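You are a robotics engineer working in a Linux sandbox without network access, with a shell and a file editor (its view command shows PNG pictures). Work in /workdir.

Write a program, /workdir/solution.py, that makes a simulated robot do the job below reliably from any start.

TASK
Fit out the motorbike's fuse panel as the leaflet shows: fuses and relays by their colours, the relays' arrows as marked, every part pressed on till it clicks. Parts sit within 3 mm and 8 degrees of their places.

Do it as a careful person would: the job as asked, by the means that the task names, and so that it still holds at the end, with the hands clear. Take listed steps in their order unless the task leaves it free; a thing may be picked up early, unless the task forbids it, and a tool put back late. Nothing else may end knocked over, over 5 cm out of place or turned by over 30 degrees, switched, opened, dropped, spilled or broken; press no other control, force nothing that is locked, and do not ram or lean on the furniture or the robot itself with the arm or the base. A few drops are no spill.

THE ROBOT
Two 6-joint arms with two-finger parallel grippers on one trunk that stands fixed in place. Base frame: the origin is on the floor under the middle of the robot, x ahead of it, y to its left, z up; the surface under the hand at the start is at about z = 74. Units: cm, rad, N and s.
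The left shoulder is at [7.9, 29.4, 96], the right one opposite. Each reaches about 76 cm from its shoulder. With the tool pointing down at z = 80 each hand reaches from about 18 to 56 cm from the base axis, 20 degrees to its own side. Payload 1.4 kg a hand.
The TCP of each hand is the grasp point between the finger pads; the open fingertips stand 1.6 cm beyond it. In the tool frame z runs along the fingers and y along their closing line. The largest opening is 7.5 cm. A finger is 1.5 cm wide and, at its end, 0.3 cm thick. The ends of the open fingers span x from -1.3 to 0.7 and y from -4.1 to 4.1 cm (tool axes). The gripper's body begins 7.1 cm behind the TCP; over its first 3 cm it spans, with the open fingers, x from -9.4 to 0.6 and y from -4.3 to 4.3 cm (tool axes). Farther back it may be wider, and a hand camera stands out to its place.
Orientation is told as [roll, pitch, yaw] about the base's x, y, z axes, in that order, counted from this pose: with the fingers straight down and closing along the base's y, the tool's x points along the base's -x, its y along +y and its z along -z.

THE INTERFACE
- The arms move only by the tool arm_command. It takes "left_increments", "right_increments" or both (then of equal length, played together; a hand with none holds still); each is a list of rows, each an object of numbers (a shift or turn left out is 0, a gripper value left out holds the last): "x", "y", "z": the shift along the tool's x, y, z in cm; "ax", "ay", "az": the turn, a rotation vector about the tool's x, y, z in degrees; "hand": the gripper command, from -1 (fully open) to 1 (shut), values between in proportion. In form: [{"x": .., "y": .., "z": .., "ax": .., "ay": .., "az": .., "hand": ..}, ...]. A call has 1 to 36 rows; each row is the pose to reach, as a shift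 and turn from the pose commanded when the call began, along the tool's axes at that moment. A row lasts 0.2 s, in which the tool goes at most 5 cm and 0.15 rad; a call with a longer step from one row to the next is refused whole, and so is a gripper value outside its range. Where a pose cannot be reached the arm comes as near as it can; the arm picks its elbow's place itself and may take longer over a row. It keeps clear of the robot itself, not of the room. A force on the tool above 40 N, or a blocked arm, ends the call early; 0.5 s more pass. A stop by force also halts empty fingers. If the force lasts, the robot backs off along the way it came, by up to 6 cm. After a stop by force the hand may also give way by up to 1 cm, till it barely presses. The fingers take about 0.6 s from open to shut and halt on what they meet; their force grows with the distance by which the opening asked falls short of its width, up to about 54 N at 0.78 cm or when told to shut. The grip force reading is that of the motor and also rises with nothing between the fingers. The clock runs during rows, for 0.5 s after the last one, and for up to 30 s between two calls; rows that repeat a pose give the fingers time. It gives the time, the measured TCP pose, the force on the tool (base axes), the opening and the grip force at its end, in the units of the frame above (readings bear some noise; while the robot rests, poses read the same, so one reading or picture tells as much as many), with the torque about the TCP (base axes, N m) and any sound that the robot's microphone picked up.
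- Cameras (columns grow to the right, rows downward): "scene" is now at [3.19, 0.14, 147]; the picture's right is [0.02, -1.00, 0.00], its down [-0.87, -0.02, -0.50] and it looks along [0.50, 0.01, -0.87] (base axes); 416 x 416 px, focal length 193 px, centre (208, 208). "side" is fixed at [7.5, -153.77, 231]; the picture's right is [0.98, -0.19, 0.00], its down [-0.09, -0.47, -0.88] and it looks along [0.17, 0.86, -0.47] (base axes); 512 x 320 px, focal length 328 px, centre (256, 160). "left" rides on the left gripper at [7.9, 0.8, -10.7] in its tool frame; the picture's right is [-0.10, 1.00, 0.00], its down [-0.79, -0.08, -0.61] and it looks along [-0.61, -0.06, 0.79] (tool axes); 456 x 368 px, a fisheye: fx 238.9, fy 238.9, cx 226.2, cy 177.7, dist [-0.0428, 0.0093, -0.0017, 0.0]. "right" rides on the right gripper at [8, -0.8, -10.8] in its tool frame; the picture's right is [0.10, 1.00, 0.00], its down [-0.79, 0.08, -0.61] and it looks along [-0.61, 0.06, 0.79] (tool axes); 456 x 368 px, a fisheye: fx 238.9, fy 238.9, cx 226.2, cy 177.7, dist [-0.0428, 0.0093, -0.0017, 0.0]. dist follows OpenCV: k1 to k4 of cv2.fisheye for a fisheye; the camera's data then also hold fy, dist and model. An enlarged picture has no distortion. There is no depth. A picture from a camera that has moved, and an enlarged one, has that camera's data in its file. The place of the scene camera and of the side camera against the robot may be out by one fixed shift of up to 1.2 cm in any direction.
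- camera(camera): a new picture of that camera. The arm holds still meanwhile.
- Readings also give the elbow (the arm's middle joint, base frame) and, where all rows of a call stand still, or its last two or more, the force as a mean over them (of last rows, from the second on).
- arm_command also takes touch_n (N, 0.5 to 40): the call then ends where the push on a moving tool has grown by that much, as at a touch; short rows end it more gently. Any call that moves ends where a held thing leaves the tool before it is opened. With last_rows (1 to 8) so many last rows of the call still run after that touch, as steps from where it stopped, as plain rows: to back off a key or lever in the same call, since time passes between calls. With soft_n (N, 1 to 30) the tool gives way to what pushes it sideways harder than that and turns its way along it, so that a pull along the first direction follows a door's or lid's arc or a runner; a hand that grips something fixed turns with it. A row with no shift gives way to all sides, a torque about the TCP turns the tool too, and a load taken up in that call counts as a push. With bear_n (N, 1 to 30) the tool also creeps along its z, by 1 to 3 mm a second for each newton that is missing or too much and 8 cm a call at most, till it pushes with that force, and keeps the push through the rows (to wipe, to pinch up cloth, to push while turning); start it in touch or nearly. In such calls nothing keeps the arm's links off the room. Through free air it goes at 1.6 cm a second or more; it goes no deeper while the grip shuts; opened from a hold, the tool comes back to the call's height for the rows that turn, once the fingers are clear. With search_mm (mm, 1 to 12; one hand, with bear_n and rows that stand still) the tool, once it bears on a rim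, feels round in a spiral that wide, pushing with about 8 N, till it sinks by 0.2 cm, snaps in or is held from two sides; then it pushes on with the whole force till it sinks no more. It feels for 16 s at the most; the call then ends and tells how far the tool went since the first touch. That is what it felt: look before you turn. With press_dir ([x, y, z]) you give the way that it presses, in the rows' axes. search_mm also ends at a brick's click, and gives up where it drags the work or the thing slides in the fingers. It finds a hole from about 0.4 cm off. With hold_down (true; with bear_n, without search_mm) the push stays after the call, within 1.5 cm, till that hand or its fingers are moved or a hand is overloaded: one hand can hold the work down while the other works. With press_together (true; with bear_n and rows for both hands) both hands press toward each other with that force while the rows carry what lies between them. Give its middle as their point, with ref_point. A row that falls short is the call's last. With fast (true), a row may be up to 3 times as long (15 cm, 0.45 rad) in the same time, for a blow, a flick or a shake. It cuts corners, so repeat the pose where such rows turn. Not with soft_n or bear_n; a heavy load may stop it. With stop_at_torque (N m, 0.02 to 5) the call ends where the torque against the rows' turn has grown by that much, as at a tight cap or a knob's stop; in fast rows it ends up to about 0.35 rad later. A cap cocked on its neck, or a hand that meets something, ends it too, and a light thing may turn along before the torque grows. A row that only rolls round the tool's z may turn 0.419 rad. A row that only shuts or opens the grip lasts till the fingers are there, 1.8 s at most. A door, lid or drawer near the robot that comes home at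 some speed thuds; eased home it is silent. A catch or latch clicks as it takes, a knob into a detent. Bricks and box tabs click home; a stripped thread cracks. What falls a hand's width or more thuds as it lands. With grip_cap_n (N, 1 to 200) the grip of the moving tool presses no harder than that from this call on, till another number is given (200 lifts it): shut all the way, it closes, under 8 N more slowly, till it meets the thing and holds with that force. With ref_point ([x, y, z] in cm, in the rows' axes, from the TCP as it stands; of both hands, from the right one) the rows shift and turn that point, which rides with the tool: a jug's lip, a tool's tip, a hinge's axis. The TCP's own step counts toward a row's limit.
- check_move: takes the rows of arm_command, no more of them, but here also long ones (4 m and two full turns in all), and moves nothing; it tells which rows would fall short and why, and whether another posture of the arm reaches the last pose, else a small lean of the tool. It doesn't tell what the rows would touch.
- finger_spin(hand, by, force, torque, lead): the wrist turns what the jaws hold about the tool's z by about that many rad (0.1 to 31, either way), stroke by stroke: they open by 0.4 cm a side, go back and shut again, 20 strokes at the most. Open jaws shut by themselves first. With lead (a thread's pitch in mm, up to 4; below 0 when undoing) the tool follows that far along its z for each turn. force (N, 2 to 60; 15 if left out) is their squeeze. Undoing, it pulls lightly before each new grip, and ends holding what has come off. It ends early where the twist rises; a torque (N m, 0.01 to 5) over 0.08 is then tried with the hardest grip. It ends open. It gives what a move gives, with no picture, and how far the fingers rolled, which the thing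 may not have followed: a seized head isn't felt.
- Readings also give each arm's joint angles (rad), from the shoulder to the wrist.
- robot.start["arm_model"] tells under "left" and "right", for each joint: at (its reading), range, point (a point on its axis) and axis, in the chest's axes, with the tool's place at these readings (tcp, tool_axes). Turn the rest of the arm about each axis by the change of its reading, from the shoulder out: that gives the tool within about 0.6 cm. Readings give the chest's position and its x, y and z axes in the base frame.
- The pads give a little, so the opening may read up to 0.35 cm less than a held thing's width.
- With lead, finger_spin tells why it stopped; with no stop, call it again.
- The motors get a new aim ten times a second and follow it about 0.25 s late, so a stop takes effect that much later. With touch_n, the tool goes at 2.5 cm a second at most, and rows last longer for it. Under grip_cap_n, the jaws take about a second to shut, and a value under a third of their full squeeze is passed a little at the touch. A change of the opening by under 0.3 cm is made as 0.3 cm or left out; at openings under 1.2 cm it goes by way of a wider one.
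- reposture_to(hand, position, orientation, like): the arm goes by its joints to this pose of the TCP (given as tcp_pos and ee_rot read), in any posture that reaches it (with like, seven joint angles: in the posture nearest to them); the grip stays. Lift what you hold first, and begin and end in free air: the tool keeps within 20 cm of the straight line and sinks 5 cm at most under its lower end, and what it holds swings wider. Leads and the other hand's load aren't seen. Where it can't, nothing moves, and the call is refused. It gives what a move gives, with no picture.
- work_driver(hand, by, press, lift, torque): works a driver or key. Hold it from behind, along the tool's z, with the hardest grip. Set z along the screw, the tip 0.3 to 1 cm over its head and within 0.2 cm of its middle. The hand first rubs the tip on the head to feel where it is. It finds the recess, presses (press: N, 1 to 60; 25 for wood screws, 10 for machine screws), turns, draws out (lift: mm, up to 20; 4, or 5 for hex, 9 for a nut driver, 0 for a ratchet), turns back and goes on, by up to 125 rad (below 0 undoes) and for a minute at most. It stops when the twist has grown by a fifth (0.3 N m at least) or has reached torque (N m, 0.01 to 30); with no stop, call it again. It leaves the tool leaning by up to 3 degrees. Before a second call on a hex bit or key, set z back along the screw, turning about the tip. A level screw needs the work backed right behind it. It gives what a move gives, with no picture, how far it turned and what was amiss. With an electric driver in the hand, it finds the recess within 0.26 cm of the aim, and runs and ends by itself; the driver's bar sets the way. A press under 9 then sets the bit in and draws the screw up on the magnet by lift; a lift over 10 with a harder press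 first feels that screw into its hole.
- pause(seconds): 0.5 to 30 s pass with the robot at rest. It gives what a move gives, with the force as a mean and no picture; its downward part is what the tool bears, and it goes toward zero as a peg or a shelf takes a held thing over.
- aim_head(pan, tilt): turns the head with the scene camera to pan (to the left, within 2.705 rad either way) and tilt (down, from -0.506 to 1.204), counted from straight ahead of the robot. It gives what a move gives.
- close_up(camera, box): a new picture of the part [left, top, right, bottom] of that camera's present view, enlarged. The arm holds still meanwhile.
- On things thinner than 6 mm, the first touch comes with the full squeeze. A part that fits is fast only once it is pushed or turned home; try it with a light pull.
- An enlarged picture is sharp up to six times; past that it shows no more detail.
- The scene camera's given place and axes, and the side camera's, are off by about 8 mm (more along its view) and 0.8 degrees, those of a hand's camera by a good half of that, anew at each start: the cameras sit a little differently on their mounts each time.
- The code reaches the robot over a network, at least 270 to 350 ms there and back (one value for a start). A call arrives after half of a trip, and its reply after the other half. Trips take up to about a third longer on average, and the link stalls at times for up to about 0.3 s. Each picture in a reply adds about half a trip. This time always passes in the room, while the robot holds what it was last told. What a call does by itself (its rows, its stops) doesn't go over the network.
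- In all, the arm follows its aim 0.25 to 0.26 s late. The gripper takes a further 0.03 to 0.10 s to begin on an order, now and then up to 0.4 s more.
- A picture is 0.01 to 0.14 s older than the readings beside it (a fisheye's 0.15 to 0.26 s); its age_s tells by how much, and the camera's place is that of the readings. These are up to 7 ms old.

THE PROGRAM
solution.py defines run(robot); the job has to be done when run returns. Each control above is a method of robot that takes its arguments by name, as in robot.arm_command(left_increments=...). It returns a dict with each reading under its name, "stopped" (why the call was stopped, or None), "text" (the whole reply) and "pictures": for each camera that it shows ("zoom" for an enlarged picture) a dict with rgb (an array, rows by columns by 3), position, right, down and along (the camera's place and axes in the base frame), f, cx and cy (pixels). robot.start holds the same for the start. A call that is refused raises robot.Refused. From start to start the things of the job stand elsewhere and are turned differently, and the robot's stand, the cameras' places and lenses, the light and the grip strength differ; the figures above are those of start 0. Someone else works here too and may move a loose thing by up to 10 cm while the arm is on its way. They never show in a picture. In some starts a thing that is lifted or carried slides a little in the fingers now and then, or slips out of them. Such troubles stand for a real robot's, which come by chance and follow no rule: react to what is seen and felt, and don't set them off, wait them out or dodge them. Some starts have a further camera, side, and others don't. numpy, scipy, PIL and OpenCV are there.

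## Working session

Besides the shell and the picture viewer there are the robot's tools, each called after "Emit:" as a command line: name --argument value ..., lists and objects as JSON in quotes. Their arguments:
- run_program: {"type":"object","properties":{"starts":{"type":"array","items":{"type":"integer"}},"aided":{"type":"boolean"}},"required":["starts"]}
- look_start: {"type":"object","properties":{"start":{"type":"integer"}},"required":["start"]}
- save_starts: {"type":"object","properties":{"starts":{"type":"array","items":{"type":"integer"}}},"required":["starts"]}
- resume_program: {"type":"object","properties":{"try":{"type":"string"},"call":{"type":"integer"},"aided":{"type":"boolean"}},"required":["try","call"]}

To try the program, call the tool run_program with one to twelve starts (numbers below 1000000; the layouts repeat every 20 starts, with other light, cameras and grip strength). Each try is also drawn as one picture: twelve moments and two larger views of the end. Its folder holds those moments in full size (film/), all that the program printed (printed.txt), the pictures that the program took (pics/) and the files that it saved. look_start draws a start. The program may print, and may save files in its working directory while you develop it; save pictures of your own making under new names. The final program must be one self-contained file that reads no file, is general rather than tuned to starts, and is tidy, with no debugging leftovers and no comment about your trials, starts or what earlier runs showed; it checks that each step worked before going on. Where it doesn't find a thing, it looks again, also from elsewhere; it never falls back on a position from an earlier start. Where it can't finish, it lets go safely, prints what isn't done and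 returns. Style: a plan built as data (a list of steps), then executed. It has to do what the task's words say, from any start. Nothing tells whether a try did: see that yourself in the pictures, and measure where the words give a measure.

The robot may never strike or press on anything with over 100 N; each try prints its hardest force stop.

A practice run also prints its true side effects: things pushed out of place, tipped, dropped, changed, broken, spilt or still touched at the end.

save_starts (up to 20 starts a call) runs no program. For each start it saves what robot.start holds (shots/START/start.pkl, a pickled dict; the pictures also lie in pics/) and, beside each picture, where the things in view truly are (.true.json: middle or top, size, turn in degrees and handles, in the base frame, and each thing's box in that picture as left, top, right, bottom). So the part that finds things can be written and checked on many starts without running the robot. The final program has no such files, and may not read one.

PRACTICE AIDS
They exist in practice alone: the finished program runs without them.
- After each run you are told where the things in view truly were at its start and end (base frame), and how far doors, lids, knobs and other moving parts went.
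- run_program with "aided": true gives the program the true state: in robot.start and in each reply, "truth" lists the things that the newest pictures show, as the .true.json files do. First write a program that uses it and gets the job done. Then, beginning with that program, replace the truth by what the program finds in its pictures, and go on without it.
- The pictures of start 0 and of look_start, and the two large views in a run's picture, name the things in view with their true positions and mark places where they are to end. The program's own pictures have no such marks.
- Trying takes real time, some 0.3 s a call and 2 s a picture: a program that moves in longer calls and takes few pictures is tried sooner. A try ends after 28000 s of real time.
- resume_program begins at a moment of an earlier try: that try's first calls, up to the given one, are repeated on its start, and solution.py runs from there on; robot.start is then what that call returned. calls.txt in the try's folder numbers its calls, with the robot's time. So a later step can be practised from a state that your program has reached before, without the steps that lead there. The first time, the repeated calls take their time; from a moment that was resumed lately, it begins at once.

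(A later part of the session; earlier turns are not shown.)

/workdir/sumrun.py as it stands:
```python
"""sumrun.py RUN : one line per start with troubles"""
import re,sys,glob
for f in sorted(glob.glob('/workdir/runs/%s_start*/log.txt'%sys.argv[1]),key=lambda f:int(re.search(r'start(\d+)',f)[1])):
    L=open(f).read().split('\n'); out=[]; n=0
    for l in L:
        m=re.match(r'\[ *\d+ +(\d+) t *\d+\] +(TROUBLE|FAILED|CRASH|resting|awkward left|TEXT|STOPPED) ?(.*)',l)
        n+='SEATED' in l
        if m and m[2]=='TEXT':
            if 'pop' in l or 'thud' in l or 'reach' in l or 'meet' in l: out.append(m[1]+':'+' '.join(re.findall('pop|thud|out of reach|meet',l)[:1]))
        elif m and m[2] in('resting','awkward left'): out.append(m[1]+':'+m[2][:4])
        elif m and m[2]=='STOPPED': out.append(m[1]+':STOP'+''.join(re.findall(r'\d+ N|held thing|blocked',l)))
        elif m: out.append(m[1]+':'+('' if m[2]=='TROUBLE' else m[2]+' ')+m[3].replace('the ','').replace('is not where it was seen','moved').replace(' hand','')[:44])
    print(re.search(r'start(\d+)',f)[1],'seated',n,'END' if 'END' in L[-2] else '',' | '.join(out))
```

```bash
cd /workdir && python3 build.py && wc -l src/*.py solution.py && cat build.py && cat hooks.py && ls runs | tail -5
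```

```text
2206 lines
    92 src/a_geom.py
   116 src/b_shape.py
   277 src/c_vision.py
   116 src/d_models.py
   271 src/e_arm.py
   174 src/f_parts.py
   144 src/g_bench.py
   276 src/h_survey.py
   252 src/i_plan.py
   383 src/j_skills.py
    26 src/k_run.py
  2205 solution.py
  4332 total
"""build.py [final] [extra.py]: concatenate src/*.py into solution.py (dev: with debug lines and hooks)"""
import sys,glob,re
final='final' in sys.argv[1:]
extra=[a for a in sys.argv[1:] if a.endswith('.py')]
text=''.join(open(f).read() for f in sorted(glob.glob('/workdir/src/*.py')))
if final:
    text='\n'.join(l for l in text.split('\n') if not l.endswith('# dbg')).rstrip()+'\n'
    open('/workdir/solution.py','w').write(text)
else:
    text+='\n'+open('/workdir/hooks.py').read()
    open('/workdir/lib.py','w').write(text)
    for e in extra: text+='\n'+open(e).read()
    open('/workdir/solution.py','w').write(text)
print(len(text.split('\n')),'lines')
# ======== dev hooks
import pickle, time, os, sys
np.set_printoptions(precision=2, suppress=True, linewidth=170)
VERBOSE=False; _T0=time.time(); _N=[0]; _LINK=[None]
def deg(T): return untwist(T)*[1,1,1,57.3,57.3,57.3]
def log(*a):
    L=_LINK[0]
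    a=[round(float(x),2) if isinstance(x,(float,np.floating)) else x for x in a]
    print('[%4.0f %3d t%4.0f]'%(time.time()-_T0,getattr(L,'n',0),L.readings.get('t',0) if L else 0),*a,flush=True,file=sys.stdout if os.getcwd()=='/workdir' else open('log.txt','a'))
def draw(v,things,scale=1.0,gamma=0.7,spacing=5):
    im=(255*(np.clip(v.rgb[...,::-1],0,255)/255.)**gamma).astype(np.uint8); im=cv2.resize(im,None,fx=scale,fy=scale,interpolation=cv2.INTER_CUBIC)
    for sh,TT in things:
        o=Outline(v,sh,TT,spacing)
        if len(o.u)<1: continue
        o.measure(5); s=o.match(np.zeros(len(o.u)),1.5)[2]
        for u,k in zip(o.u,s): cv2.circle(im,tuple(int(round(((a+.5)*scale-.5)*8)) for a in u),7,(0,255,0) if k>.35 else (255,0,255),-1,cv2.LINE_AA,3)
    return im
def show(tag,v,*things,**more):
    _N[0]+=1; name='d%03d_%s'%(_N[0],tag.replace(' ','_'))
    if _LINK[0] is None or os.getcwd()=='/workdir': return
    im=draw(v,things); cv2.putText(im,name,(2,12),0,0.45,(0,255,255),1); cv2.imwrite(name+'.jpg',im)
    pk=lambda L:[(s.solids,T) for s,T in L]
    pickle.dump(dict(rgb=np.clip(v.rgb+.5,0,255).astype(np.uint8),f=v.f,c=v.c,camera=v.camera,screens=pk(v.screens),things=pk(things),**more),open(name+'.pkl','wb'))
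def unshow(f):
    d=pickle.load(open(f,'rb')); v=View.__new__(View); up=lambda L:[(Shape(s),T) for s,T in L]
    v.rgb=d['rgb'].astype(np.float32); v.f=d['f']; v.c=d['c']; v.camera=d['camera']; v.screens=up(d['screens']); v.size=np.array(v.rgb.shape[1::-1]); v.d=d
    return v,up(d['things'])
_init,_call=Link.__init__,Link.call
def _i(self,robot): _init(self,robot); _LINK[0]=self; self.n=0
def _c(self,control,**k):
    self.n+=1; r=_call(self,control,**k)
    if r.get('stopped'): log('STOPPED',r['stopped'])
    extra=[l for l in r['text'].split('\n') if not re.match(r'(t:|left_|right_|chest|head pan|stops so far|stopped in|(left|right) joints allow|$)',l)]
    if extra and control!='close_up': log('TEXT',control,' | '.join(extra)[:400])
    return r
import re
Link.__init__,Link.call=_i,_c

def _pack(o):
    import io
    class P(pickle.Pickler):
        def persistent_id(s,x):
            if _LINK[0] is not None and x is _LINK[0].robot: return 'robot'
            if x is PANEL: return 'PANEL'
            if isinstance(x,type) and x.__name__ in('Shape','Arm','Link','Bench','Part','Belief','View','Planner','Surveyor','Grasps','Fitter') : return x.__name__
    f=io.BytesIO(); P(f).dump(o); return f.getvalue()
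def checkpoint(o,tag):
    if os.getcwd()=='/workdir': return
    open('ck_%03d_%s.pkl'%(_LINK[0].n,tag.replace(' ','_')),'wb').write(_pack(o)); log('checkpoint',tag)
def restore(path,robot=None):
    class U(pickle.Unpickler):
        def persistent_load(s,x): return robot if x=='robot' else globals()[x]
    o=U(open(path,'rb')).load(); _LINK[0]=o.link
    if not hasattr(o.link,'sizes'): o.link.sizes=dict(scene=np.array([416,416]),left=np.array([456,368]),right=np.array([456,368]))
    return o
def true_parts(b,s):
    sys.path.insert(0,'/workdir'); from truth import truth
    T=truth(s%20); P=np.array([*np.array(T['fuse stand']['centre'][:2])+(14.3,-11.6),74])
    return {k:dict(t,at=np.array(t['centre'])-P) for k,t in T.items()}
def start_number(): return int(re.search(r'start(\d+)',os.getcwd()).group(1))

def dev_run(b,steps):
    import traceback
    if 'STEPS' in globals(): b,steps=STEPS(b,steps)
    for what,skill,args in steps:
        log('=====',what)
        try: skill(b,*args)
        except Trouble as t:
            log('FAILED',what,t); print('FAILED',what,t)
            if skill is not Fitter.fit: return
            try: b.let_go()
            except Trouble as t: log('FAILED let go',t); return
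        except Exception: log('CRASH',traceback.format_exc()); print('CRASH',what); return
        if what=='calibrate the right arm': checkpoint(b,'cal')
    b.let_go(); log('END')
def resumed(robot,path):
    b=restore(path,robot); b.link.readings=robot.pause(seconds=0.5); return b
034_start29
035_start30
036_start32
037_start33
038_start34
```

Emit:
run_program --starts '[40,41,42,43,44,45,46,47,48,49,50,51]'

```text
start 40: the program ran to its end; ended at 1630 s after 893 calls; force stops 0; side effects: none; picture: runs/039_start40/film.png
truly, at the start (base frame, cm): yellow blade fuse middle [31.0, 10.9, 74.3], turned 90.0 degrees; red blade fuse middle [30.7, 29.9, 74.3], turned -55.0 degrees; blue blade fuse middle [39.7, -4.4, 74.3], turned -1.0 degrees; green blade fuse middle [28.9, 3.0, 74.3], turned -67.0 degrees; white relay middle [46.9, 26.0, 75.4], turned -44.0 degrees; blue relay middle [41.2, 25.5, 75.4], turned 138.0 degrees; flasher can middle [61.2, 11.9, 75.5], turned -102.0 degrees; red ignition unit middle [31.6, -8.6, 75.2], turned -152.0 degrees; clear fuse lid middle [34.6, -19.5, 75.2], turned 49.0 degrees; orange blade fuse middle [36.5, 12.0, 76.3], turned -90.0 degrees; fuse stand middle [36.5, 12.0, 75.0], turned -90.0 degrees; relay stand middle [48.9, 19.6, 75.2], turned -108.0 degrees; flasher stand middle [51.0, -17.5, 75.2], turned -90.0 degrees; float chamber lid middle [58.7, 36.2, 77.2], turned -90.0 degrees; brass float middle [65.2, 31.5, 77.8], turned -90.0 degrees
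truly, at the end (base frame, cm): yellow blade fuse middle [47.4, 1.1, 78.7], turned -90.0 degrees; red blade fuse middle [47.4, 5.9, 78.7], turned 90.0 degrees; blue blade fuse middle [47.4, 8.3, 78.7], turned 90.0 degrees; green blade fuse middle [47.4, 3.5, 78.7], turned -90.0 degrees; white relay middle [54.6, 7.5, 78.6], turned -90.0 degrees; blue relay middle [54.6, 0.9, 78.6], turned -90.0 degrees; flasher can middle [54.6, -5.9, 78.9], turned 90.0 degrees; red ignition unit middle [47.4, -5.9, 80.1], turned 90.0 degrees; clear fuse lid middle [47.4, 4.7, 78.8], turned 90.0 degrees

start 41: the program ran to its end; ended at 1740 s after 927 calls; force stops 0; side effects: none; picture: runs/039_start41/film.png
truly, at the start (base frame, cm): yellow blade fuse middle [27.3, 40.6, 74.3], turned -26.0 degrees; red blade fuse middle [21.4, 28.6, 74.3], turned -8.0 degrees; blue blade fuse middle [32.6, 24.4, 74.6], turned 172.0 degrees; green blade fuse middle [28.3, 7.1, 74.3], turned 90.0 degrees; white relay middle [49.5, 34.0, 75.4], turned -70.0 degrees; blue relay middle [42.0, 38.5, 75.4], turned 25.0 degrees; flasher can middle [51.8, -3.3, 75.5], turned -108.0 degrees; red ignition unit middle [24.4, -4.6, 75.2], turned 99.0 degrees; clear fuse lid middle [22.6, 8.9, 75.2], turned -73.0 degrees; flasher stand middle [36.1, -4.3, 75.2], turned -88.0 degrees; orange blade fuse middle [26.5, 27.0, 76.3], turned -90.0 degrees; fuse stand middle [26.5, 27.0, 75.0], turned -90.0 degrees; relay stand middle [40.9, 33.7, 75.2], turned -88.0 degrees; float chamber lid middle [48.7, 51.2, 77.2], turned -90.0 degrees; brass float middle [55.2, 46.5, 77.8], turned -90.0 degrees
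truly, at the end (base frame, cm): yellow blade fuse middle [37.4, 16.1, 78.7], turned 90.0 degrees; red blade fuse middle [37.4, 20.9, 78.7], turned 90.0 degrees; blue blade fuse middle [37.4, 23.3, 78.7], turned 90.0 degrees; green blade fuse middle [37.4, 18.5, 78.7], turned -90.0 degrees; white relay middle [44.6, 22.5, 78.6], turned -90.0 degrees; blue relay middle [44.6, 15.9, 78.6], turned -91.0 degrees; flasher can middle [44.6, 9.1, 78.9], turned -90.0 degrees; red ignition unit middle [37.4, 9.1, 80.1], turned -90.0 degrees; clear fuse lid middle [37.4, 19.7, 78.8], turned 89.0 degrees; float chamber lid middle [48.7, 51.2, 77.2], turned -90.0 degrees; black carburettor top middle [54.0, 56.5, 77.2], turned -90.0 degrees; relay stand middle [40.9, 33.7, 75.2], turned -88.0 degrees; orange blade fuse middle [26.5, 27.0, 76.3], turned -90.0 degrees; brass float middle [55.2, 46.5, 77.8], turned -90.0 degrees; fuse stand middle [26.5, 27.0, 75.0], turned -90.0 degrees; carburettor parts board middle [55.5, 51.5, 77.0], turned -90.0 degrees

start 42: the program ran to its end; ended at 2324 s after 1201 calls; force stops 1, the hardest at 41 N; side effects: none; picture: runs/039_start42/film.png
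truly, at the start (base frame, cm): yellow blade fuse middle [31.3, 36.8, 74.3], turned 144.0 degrees; red blade fuse middle [38.0, 26.9, 74.3], turned 3.0 degrees; blue blade fuse middle [31.9, 8.0, 74.3], turned 77.0 degrees; green blade fuse middle [35.3, 15.0, 74.3], turned -146.0 degrees; white relay middle [58.0, 31.3, 75.4], turned 131.0 degrees; blue relay middle [41.1, 35.3, 75.4], turned 33.0 degrees; flasher can middle [54.4, 3.9, 77.0], turned 94.0 degrees; red ignition unit middle [24.4, 16.2, 75.2], turned -103.0 degrees; clear fuse lid middle [30.9, -8.7, 75.2], turned -6.0 degrees; orange blade fuse middle [31.5, 22.0, 76.3], turned -90.0 degrees; fuse stand middle [31.5, 22.0, 75.0], turned -90.0 degrees; flasher stand middle [46.0, -7.5, 75.2], turned -90.0 degrees; relay stand middle [49.3, 26.9, 75.2], turned -90.0 degrees; float chamber lid middle [53.7, 46.2, 77.2], turned -90.0 degrees; brass float middle [60.2, 41.5, 77.8], turned -90.0 degrees
truly, at the end (base frame, cm): yellow blade fuse middle [42.4, 11.1, 78.7], turned 90.0 degrees; red blade fuse middle [42.4, 15.9, 78.7], turned -90.0 degrees; blue blade fuse middle [42.4, 18.3, 78.7], turned -90.0 degrees; green blade fuse middle [42.4, 13.5, 78.7], turned -90.0 degrees; white relay middle [49.6, 17.4, 78.6], turned -90.0 degrees; blue relay middle [49.6, 10.9, 78.6], turned -90.0 degrees; flasher can middle [49.6, 4.1, 78.9], turned 90.0 degrees; red ignition unit middle [42.4, 4.1, 80.1], turned 90.0 degrees; clear fuse lid middle [42.4, 14.7, 78.8], turned -90.0 degrees; float chamber lid middle [53.7, 46.2, 77.2], turned -90.0 degrees; black carburettor top middle [59.0, 51.5, 77.2], turned -90.0 degrees; orange blade fuse middle [31.5, 22.0, 76.3], turned -90.0 degrees; fuse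 stand middle [31.5, 22.0, 75.0], turned -90.0 degrees; brass float middle [60.2, 41.5, 77.8], turned -90.0 degrees; carburettor parts board middle [60.5, 46.5, 77.0], turned -90.0 degrees; relay stand middle [49.3, 26.9, 75.2], turned -90.0 degrees

start 43: the program ran to its end; ended at 1789 s after 926 calls; force stops 0; side effects: none; picture: runs/039_start43/film.png
truly, at the start (base frame, cm): yellow blade fuse middle [37.3, 39.3, 74.3], turned 106.0 degrees; red blade fuse middle [28.7, 38.5, 74.3], turned -104.0 degrees; blue blade fuse middle [26.5, 27.6, 74.3], turned 59.0 degrees; green blade fuse middle [36.6, 14.2, 74.3], turned 159.0 degrees; white relay middle [56.4, 27.1, 75.4], turned 43.0 degrees; blue relay middle [42.9, 35.9, 75.4], turned 164.0 degrees; flasher can middle [23.6, 5.4, 75.5], turned 75.0 degrees; red ignition unit middle [32.4, 4.7, 75.2], turned -111.0 degrees; clear fuse lid middle [31.3, -7.4, 75.2], turned 55.0 degrees; relay stand middle [42.7, 31.0, 75.2], turned -101.0 degrees; orange blade fuse middle [31.5, 22.0, 76.3], turned -90.0 degrees; fuse stand middle [31.5, 22.0, 75.0], turned -90.0 degrees; flasher stand middle [46.0, -7.5, 75.2], turned -90.0 degrees; float chamber lid middle [53.7, 46.2, 77.2], turned -90.0 degrees; brass float middle [60.2, 41.5, 77.8], turned -90.0 degrees; black carburettor top middle [59.0, 51.5, 77.2], turned -90.0 degrees
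truly, at the end (base frame, cm): yellow blade fuse middle [42.4, 11.1, 78.7], turned -90.0 degrees; red blade fuse middle [42.4, 15.9, 78.7], turned 90.0 degrees; blue blade fuse middle [42.4, 18.3, 78.7], turned -90.0 degrees; green blade fuse middle [42.4, 13.5, 78.7], turned 90.0 degrees; white relay middle [49.6, 17.5, 78.6], turned -90.0 degrees; blue relay middle [49.6, 10.9, 78.6], turned -90.0 degrees; flasher can middle [49.6, 4.1, 78.9], turned -90.0 degrees; red ignition unit middle [42.4, 4.1, 80.1], turned 90.0 degrees; clear fuse lid middle [42.4, 14.7, 78.8], turned 90.0 degrees; float chamber lid middle [53.7, 46.2, 77.2], turned -90.0 degrees; relay stand middle [42.7, 31.0, 75.2], turned -101.0 degrees; black carburettor top middle [59.0, 51.5, 77.2], turned -90.0 degrees; orange blade fuse middle [31.5, 22.0, 76.3], turned -90.0 degrees; fuse stand middle [31.5, 22.0, 75.0], turned -90.0 degrees; brass float middle [60.2, 41.5, 77.8], turned -90.0 degrees

start 44: the program ran to its end; ended at 2868 s after 1511 calls; force stops 1, the hardest at 40 N; side effects: none; picture: runs/039_start44/film.png
truly, at the start (base frame, cm): yellow blade fuse middle [42.0, 42.7, 74.3], turned -90.0 degrees; red blade fuse middle [25.8, 28.0, 74.3], turned -79.0 degrees; blue blade fuse middle [42.1, 38.7, 74.3], turned -68.0 degrees; green blade fuse middle [38.2, 21.3, 75.1], turned 128.0 degrees; white relay middle [55.0, 38.2, 75.4], turned -136.0 degrees; blue relay middle [47.5, 39.9, 75.4], turned -165.0 degrees; flasher can middle [28.7, 1.9, 75.5], turned -60.0 degrees; red ignition unit middle [36.8, 13.9, 75.3], turned -92.0 degrees; clear fuse lid middle [27.5, 11.2, 75.2], turned 102.0 degrees; orange blade fuse middle [31.5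, 27.0, 76.3], turned -90.0 degrees; flasher stand middle [46.0, -2.5, 75.2], turned -90.0 degrees; fuse stand middle [31.5, 27.0, 75.0], turned -90.0 degrees; relay stand middle [46.6, 32.7, 75.2], turned -88.0 degrees; float chamber lid middle [53.7, 51.2, 77.2], turned -90.0 degrees; brass float middle [60.2, 46.5, 77.8], turned -90.0 degrees; black carburettor top middle [59.0, 56.5, 77.2], turned -90.0 degrees
truly, at the end (base frame, cm): yellow blade fuse middle [36.7, 23.1, 74.9], turned -42.0 degrees; red blade fuse middle [42.4, 20.9, 78.7], turned 90.0 degrees; blue blade fuse middle [42.4, 23.3, 78.7], turned -90.0 degrees; green blade fuse middle [42.4, 18.5, 78.7], turned -90.0 degrees; white relay middle [49.6, 22.5, 78.6], turned -90.0 degrees; blue relay middle [49.6, 15.9, 78.6], turned -90.0 degrees; flasher can middle [49.6, 9.1, 78.9], turned -90.0 degrees; red ignition unit middle [42.4, 9.1, 80.1], turned 91.0 degrees; clear fuse lid middle [42.4, 19.7, 78.8], turned 90.0 degrees; float chamber lid middle [53.7, 51.2, 77.2], turned -90.0 degrees; orange blade fuse middle [31.5, 27.0, 76.3], turned -90.0 degrees; fuse stand middle [31.5, 27.0, 75.0], turned -90.0 degrees; relay stand middle [46.6, 32.7, 75.2], turned -88.0 degrees; black carburettor top middle [59.0, 56.5, 77.2], turned -90.0 degrees; brass float middle [60.2, 46.5, 77.8], turned -90.0 degrees; carburettor parts board middle [60.5, 51.5, 77.0], turned -90.0 degrees
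FAILED fit the yellow fuse the yellow fuse is not where it was seen

start 45: the program ran to its end; ended at 2094 s after 1084 calls; force stops 0; side effects: none; picture: runs/039_start45/film.png
truly, at the start (base frame, cm): yellow blade fuse middle [33.1, 23.9, 74.3], turned 80.0 degrees; red blade fuse middle [39.4, 29.7, 74.3], turned -170.0 degrees; blue blade fuse middle [31.2, 7.5, 74.3], turned -59.0 degrees; green blade fuse middle [30.0, 14.8, 74.3], turned 175.0 degrees; white relay middle [57.6, 12.2, 76.2], turned 90.0 degrees; blue relay middle [42.5, 21.6, 75.4], turned 36.0 degrees; flasher can middle [58.7, -15.2, 75.5], turned 3.0 degrees; red ignition unit middle [39.8, -11.1, 75.2], turned -117.0 degrees; clear fuse lid middle [35.3, -3.1, 75.2], turned -15.0 degrees; orange blade fuse middle [36.5, 12.0, 76.3], turned -90.0 degrees; fuse stand middle [36.5, 12.0, 75.0], turned -90.0 degrees; relay stand middle [51.1, 17.3, 75.2], turned -89.0 degrees; float chamber lid middle [58.7, 36.2, 77.2], turned -90.0 degrees; brass float middle [65.2, 31.5, 77.8], turned -90.0 degrees; black carburettor top middle [64.0, 41.5, 77.2], turned -90.0 degrees; carburettor parts board middle [65.5, 36.5, 77.0], turned -90.0 degrees
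truly, at the end (base frame, cm): yellow blade fuse middle [47.4, 1.1, 78.7], turned 90.0 degrees; red blade fuse middle [47.4, 5.9, 78.7], turned 90.0 degrees; blue blade fuse middle [47.4, 8.3, 78.7], turned -90.0 degrees; green blade fuse middle [47.4, 3.5, 78.7], turned 90.0 degrees; white relay middle [54.6, 7.5, 78.7], turned -90.0 degrees; blue relay middle [54.6, 0.9, 78.6], turned -90.0 degrees; flasher can middle [54.6, -5.9, 78.9], turned -90.0 degrees; red ignition unit middle [47.4, -5.9, 80.1], turned 90.0 degrees; clear fuse lid middle [47.4, 4.7, 78.8], turned -90.0 degrees; float chamber lid middle [58.7, 36.2, 77.2], turned -90.0 degrees

start 46: the program ran to its end; ended at 1786 s after 909 calls; force stops 1, the hardest at 40 N; side effects: none; picture: runs/039_start46/film.png
truly, at the start (base frame, cm): yellow blade fuse middle [35.9, 16.5, 74.3], turned -73.0 degrees; red blade fuse middle [35.4, 5.6, 74.3], turned 104.0 degrees; blue blade fuse middle [46.0, 6.8, 74.3], turned -35.0 degrees; green blade fuse middle [47.2, 0.0, 74.9], turned 146.0 degrees; white relay middle [56.2, 18.6, 75.4], turned -177.0 degrees; blue relay middle [52.7, 8.7, 75.8], turned 93.0 degrees; flasher can middle [42.4, -3.9, 75.5], turned 123.0 degrees; red ignition unit middle [65.9, -20.9, 75.2], turned 14.0 degrees; clear fuse lid middle [41.6, -23.2, 75.2], turned -32.0 degrees; orange blade fuse middle [41.5, 7.0, 76.3], turned -90.0 degrees; fuse stand middle [41.5, 7.0, 75.0], turned -90.0 degrees; relay stand middle [56.4, 14.1, 75.2], turned -89.0 degrees; flasher stand middle [56.2, -24.7, 75.2], turned -87.0 degrees; float chamber lid middle [63.7, 31.2, 77.2], turned -90.0 degrees
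truly, at the end (base frame, cm): yellow blade fuse middle [52.4, -3.9, 78.7], turned -90.0 degrees; red blade fuse middle [52.4, 0.9, 78.7], turned -90.0 degrees; blue blade fuse middle [52.4, 3.3, 78.7], turned 90.0 degrees; green blade fuse middle [52.4, -1.5, 78.7], turned -90.0 degrees; white relay middle [59.6, 2.5, 78.6], turned -90.0 degrees; blue relay middle [59.6, -4.1, 78.6], turned -90.0 degrees; flasher can middle [59.6, -10.9, 78.9], turned 90.0 degrees; red ignition unit middle [52.4, -10.9, 80.1], turned -90.0 degrees; clear fuse lid middle [52.4, -0.3, 78.8], turned 90.0 degrees

start 47: the program ran to its end; ended at 1886 s after 993 calls; force stops 0; side effects: none; picture: runs/039_start47/film.png
truly, at the start (base frame, cm): yellow blade fuse middle [32.2, 32.2, 74.3], turned -69.0 degrees; red blade fuse middle [25.9, 25.6, 74.3], turned -148.0 degrees; blue blade fuse middle [26.4, 21.0, 74.3], turned 15.0 degrees; green blade fuse middle [27.7, 3.5, 74.3], turned 45.0 degrees; white relay middle [53.3, 24.7, 75.4], turned 61.0 degrees; blue relay middle [42.2, 32.3, 75.4], turned 5.0 degrees; flasher can middle [29.5, -14.4, 75.5], turned 109.0 degrees; red ignition unit middle [39.7, -8.1, 76.5], turned -179.0 degrees; clear fuse lid middle [30.0, -5.3, 75.2], turned -37.0 degrees; orange blade fuse middle [31.5, 17.0, 76.3], turned -90.0 degrees; fuse stand middle [31.5, 17.0, 75.0], turned -90.0 degrees; relay stand middle [44.3, 22.4, 75.2], turned -92.0 degrees; flasher stand middle [46.0, -12.6, 75.2], turned -89.0 degrees; float chamber lid middle [53.7, 41.2, 77.2], turned -90.0 degrees; brass float middle [60.2, 36.5, 77.8], turned -90.0 degrees; black carburettor top middle [59.0, 46.5, 77.2], turned -90.0 degrees
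truly, at the end (base frame, cm): yellow blade fuse middle [42.4, 6.1, 78.7], turned -90.0 degrees; red blade fuse middle [42.4, 10.9, 78.7], turned 90.0 degrees; blue blade fuse middle [42.4, 13.3, 78.7], turned -90.0 degrees; green blade fuse middle [42.4, 8.5, 78.7], turned -90.0 degrees; white relay middle [49.6, 12.5, 78.6], turned -90.0 degrees; blue relay middle [49.6, 5.9, 78.6], turned -90.0 degrees; flasher can middle [49.6, -0.9, 78.9], turned -90.0 degrees; red ignition unit middle [42.4, -0.9, 80.1], turned 89.0 degrees; clear fuse lid middle [42.4, 9.7, 78.8], turned -90.0 degrees; float chamber lid middle [53.7, 41.2, 77.2], turned -90.0 degrees; black carburettor top middle [59.0, 46.5, 77.2], turned -90.0 degrees

start 48: the program ran to its end; ended at 2605 s after 1287 calls; force stops 2, the hardest at 56 N; side effects: w fuse yellow on the floor; picture: runs/039_start48/film.png
truly, at the start (base frame, cm): yellow blade fuse middle [45.5, 37.4, 74.3], turned -159.0 degrees; red blade fuse middle [39.3, 33.7, 74.3], turned -149.0 degrees; blue blade fuse middle [46.5, 16.4, 74.3], turned -108.0 degrees; green blade fuse middle [36.2, 16.1, 74.3], turned 51.0 degrees; white relay middle [51.8, 34.5, 75.4], turned 57.0 degrees; blue relay middle [51.2, 22.9, 76.1], turned 90.0 degrees; flasher can middle [67.4, -9.7, 75.5], turned 91.0 degrees; red ignition unit middle [35.7, 6.6, 75.2], turned 44.0 degrees; clear fuse lid middle [38.7, -5.8, 75.2], turned -133.0 degrees; orange blade fuse middle [41.5, 22.0, 76.3], turned -90.0 degrees; fuse stand middle [41.5, 22.0, 75.0], turned -90.0 degrees; flasher stand middle [56.0, -7.5, 75.2], turned -90.0 degrees; relay stand middle [57.9, 27.7, 75.2], turned -88.0 degrees
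truly, at the end (base frame, cm): yellow blade fuse middle [-11.2, 88.7, 0.3], turned 179.0 degrees; red blade fuse middle [52.4, 15.9, 78.7], turned -90.0 degrees; blue blade fuse middle [52.4, 18.3, 78.7], turned -90.0 degrees; green blade fuse middle [52.4, 13.5, 78.7], turned -90.0 degrees; white relay middle [59.6, 17.5, 78.6], turned -89.0 degrees; blue relay middle [59.6, 10.9, 78.6], turned -90.0 degrees; flasher can middle [59.6, 4.1, 78.9], turned 90.0 degrees; red ignition unit middle [52.4, 4.1, 80.1], turned -90.0 degrees; clear fuse lid middle [52.4, 14.7, 78.8], turned -90.0 degrees; orange blade fuse middle [41.5, 22.0, 76.3], turned -90.0 degrees
FAILED fit the yellow fuse the yellow fuse is not where it was seen

start 49: the program ran to its end; ended at 1649 s after 867 calls; force stops 1, the hardest at 40 N; side effects: none; picture: runs/039_start49/film.png
truly, at the start (base frame, cm): yellow blade fuse middle [40.2, 37.9, 74.3], turned -70.0 degrees; red blade fuse middle [41.2, 27.9, 74.3], turned 86.0 degrees; blue blade fuse middle [32.0, 23.9, 74.3], turned 10.0 degrees; green blade fuse middle [40.5, 18.6, 74.3], turned 18.0 degrees; white relay middle [57.3, 32.0, 75.4], turned 30.0 degrees; blue relay middle [50.0, 37.1, 75.4], turned 122.0 degrees; flasher can middle [30.3, -4.9, 75.5], turned -77.0 degrees; red ignition unit middle [44.1, -2.3, 76.7], turned -170.0 degrees; clear fuse lid middle [36.6, 8.2, 75.2], turned -161.0 degrees; orange blade fuse middle [36.5, 22.0, 76.3], turned -90.0 degrees; fuse stand middle [36.5, 22.0, 75.0], turned -90.0 degrees; flasher stand middle [51.0, -7.6, 75.2], turned -89.0 degrees; relay stand middle [51.9, 26.9, 75.2], turned -91.0 degrees; float chamber lid middle [58.7, 46.2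, 77.2], turned -90.0 degrees
truly, at the end (base frame, cm): yellow blade fuse middle [47.4, 11.1, 78.8], turned -90.0 degrees; red blade fuse middle [47.4, 15.9, 78.7], turned -90.0 degrees; blue blade fuse middle [47.3, 18.3, 78.7], turned 90.0 degrees; green blade fuse middle [47.4, 13.5, 78.8], turned 90.0 degrees; white relay middle [54.6, 17.5, 78.6], turned -90.0 degrees; blue relay middle [54.6, 10.9, 78.6], turned -90.0 degrees; flasher can middle [54.6, 4.1, 78.9], turned -90.0 degrees; red ignition unit middle [47.4, 4.1, 80.1], turned -90.0 degrees; clear fuse lid middle [47.4, 14.7, 78.8], turned 90.0 degrees; float chamber lid middle [58.7, 46.2, 77.2], turned -90.0 degrees; orange blade fuse middle [36.5, 22.0, 76.3], turned -90.0 degrees; fuse stand middle [36.5, 22.0, 75.0], turned -90.0 degrees

start 50: the program ran to its end; ended at 2538 s after 1136 calls; force stops 0; side effects: none; picture: runs/039_start50/film.png
truly, at the start (base frame, cm): yellow blade fuse middle [40.6, 29.3, 74.3], turned 162.0 degrees; blue blade fuse middle [30.9, 20.0, 74.3], turned 109.0 degrees; green blade fuse middle [30.9, -2.9, 74.3], turned 168.0 degrees; white relay middle [61.3, 15.1, 75.4], turned 149.0 degrees; blue relay middle [41.8, 16.9, 75.4], turned -77.0 degrees; flasher can middle [59.3, -7.2, 77.1], turned -92.0 degrees; red ignition unit middle [49.2, -23.3, 75.2], turned -179.0 degrees; clear fuse lid middle [36.5, -16.0, 75.2], turned -18.0 degrees; orange blade fuse middle [36.5, 12.0, 76.3], turned -90.0 degrees; fuse stand middle [36.5, 12.0, 75.0], turned -90.0 degrees; relay stand middle [51.0, 18.5, 75.2], turned -90.0 degrees; flasher stand middle [51.0, -17.5, 75.2], turned -90.0 degrees; float chamber lid middle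 [58.7, 36.2, 77.2], turned -90.0 degrees; brass float middle [65.2, 31.5, 77.8], turned -90.0 degrees
truly, at the end (base frame, cm): yellow blade fuse middle [47.4, 1.1, 78.7], turned 90.0 degrees; red blade fuse middle [47.4, 5.9, 78.7], turned 90.0 degrees; blue blade fuse middle [47.4, 8.3, 78.7], turned 90.0 degrees; green blade fuse middle [47.4, 3.5, 78.7], turned -90.0 degrees; white relay middle [54.6, 7.5, 78.6], turned -90.0 degrees; blue relay middle [54.6, 0.9, 78.6], turned -90.0 degrees; flasher can middle [54.6, -5.9, 78.9], turned 91.0 degrees; red ignition unit middle [47.4, -5.9, 80.1], turned 91.0 degrees; clear fuse lid middle [47.4, 4.7, 78.8], turned 91.0 degrees

start 51: the program ran to its end; ended at 1867 s after 956 calls; force stops 0; side effects: none; picture: runs/039_start51/film.png
truly, at the start (base frame, cm): yellow blade fuse middle [41.1, 28.3, 74.3], turned -26.0 degrees; red blade fuse middle [42.4, 16.3, 74.7], turned 180.0 degrees; blue blade fuse middle [41.6, -4.6, 74.3], turned -160.0 degrees; green blade fuse middle [40.2, 2.8, 74.3], turned -49.0 degrees; white relay middle [61.4, 29.4, 75.4], turned -18.0 degrees; blue relay middle [46.5, 31.2, 75.4], turned 150.0 degrees; flasher can middle [64.5, 2.7, 75.5], turned 5.0 degrees; red ignition unit middle [40.9, -14.0, 75.2], turned -72.0 degrees; clear fuse lid middle [32.6, -3.5, 75.2], turned 92.0 degrees; orange blade fuse middle [36.5, 17.0, 76.3], turned -90.0 degrees; fuse stand middle [36.5, 17.0, 75.0], turned -90.0 degrees; relay stand middle [51.0, 23.5, 75.2], turned -90.0 degrees; float chamber lid middle [58.7, 41.2, 77.2], turned -90.0 degrees; brass float middle [65.2, 36.5, 77.8], turned -90.0 degrees; flasher stand middle [51.1, -12.2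, 75.2], turned -98.0 degrees; carburettor parts board middle [65.5, 41.5, 77.0], turned -90.0 degrees
truly, at the end (base frame, cm): yellow blade fuse middle [47.4, 6.1, 78.7], turned -90.0 degrees; red blade fuse middle [47.4, 10.9, 78.7], turned 90.0 degrees; blue blade fuse middle [47.4, 13.3, 78.7], turned -90.0 degrees; green blade fuse middle [47.4, 8.5, 78.7], turned -90.0 degrees; white relay middle [54.6, 12.5, 78.6], turned -90.0 degrees; blue relay middle [54.6, 5.9, 78.6], turned -90.0 degrees; flasher can middle [54.6, -0.9, 78.9], turned 90.0 degrees; red ignition unit middle [47.4, -0.9, 80.1], turned -90.0 degrees; clear fuse lid middle [47.4, 9.7, 78.8], turned 90.0 degrees; float chamber lid middle [58.7, 41.2, 77.2], turned -90.0 degrees
```

```bash
cd /workdir && python3 sumrun.py 039 2>&1 | cut -c1-220 | head -80
```

```text
40 seated 9 END 855:lid did not find its socket
41 seated 9 END 639:awkw | 646:red fuse moved | 658:awkw | 675:rest | 772:awkw | 788:rest | 881:awkw
42 seated 9 END 158:right arm finds no clear way | 160:right arm finds no clear way | 420:ignition unit moved | 544:right missed yellow fuse | 566:right missed yellow fuse | 588:right missed yellow fuse | 615:right misse
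43 seated 9 END 74:blue relay moved | 107:blue relay has slid in left | 148:out of reach | 150:out of reach | 152:out of reach | 160:out of reach | 373:flasher can has slid in left
44 seated 8 END 107:blue relay has slid in left | 177:right arm finds no clear way | 196:right arm finds no clear way | 198:out of reach | 598:STOP40 N | 600:pop | 736:right missed yellow fuse | 785:left missed yellow fu
45 seated 9 END 205:rest | 222:blue relay moved | 487:rest | 849:left missed red fuse
46 seated 9 END 90:rest | 674:STOP40 N
47 seated 9 END 306:white relay did not find its socket | 330:right arm finds no clear way | 842:rest
48 seated 8 END 562:yellow fuse has slid in right | 565:rest | 630:STOP41 N | 633:left does not get away | 695:STOP56 N | 709:yellow fuse moved | 725:yellow fuse moved | 734:yellow fuse moved | 735:thud | 743:yellow fuse
49 seated 9 END 534:STOP40 N
50 seated 9 END 93:rest | 234:rest | 361:right missed flasher can | 375:flasher can moved | 398:flasher can moved | 421:flasher can moved | 443:flasher can moved | 468:flasher can moved | 494:flasher can moved | 1060:lid
51 seated 9 END 289:awkw | 335:flasher can is not held as it should be | 441:ignition unit moved | 822:right missed blue fuse
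```

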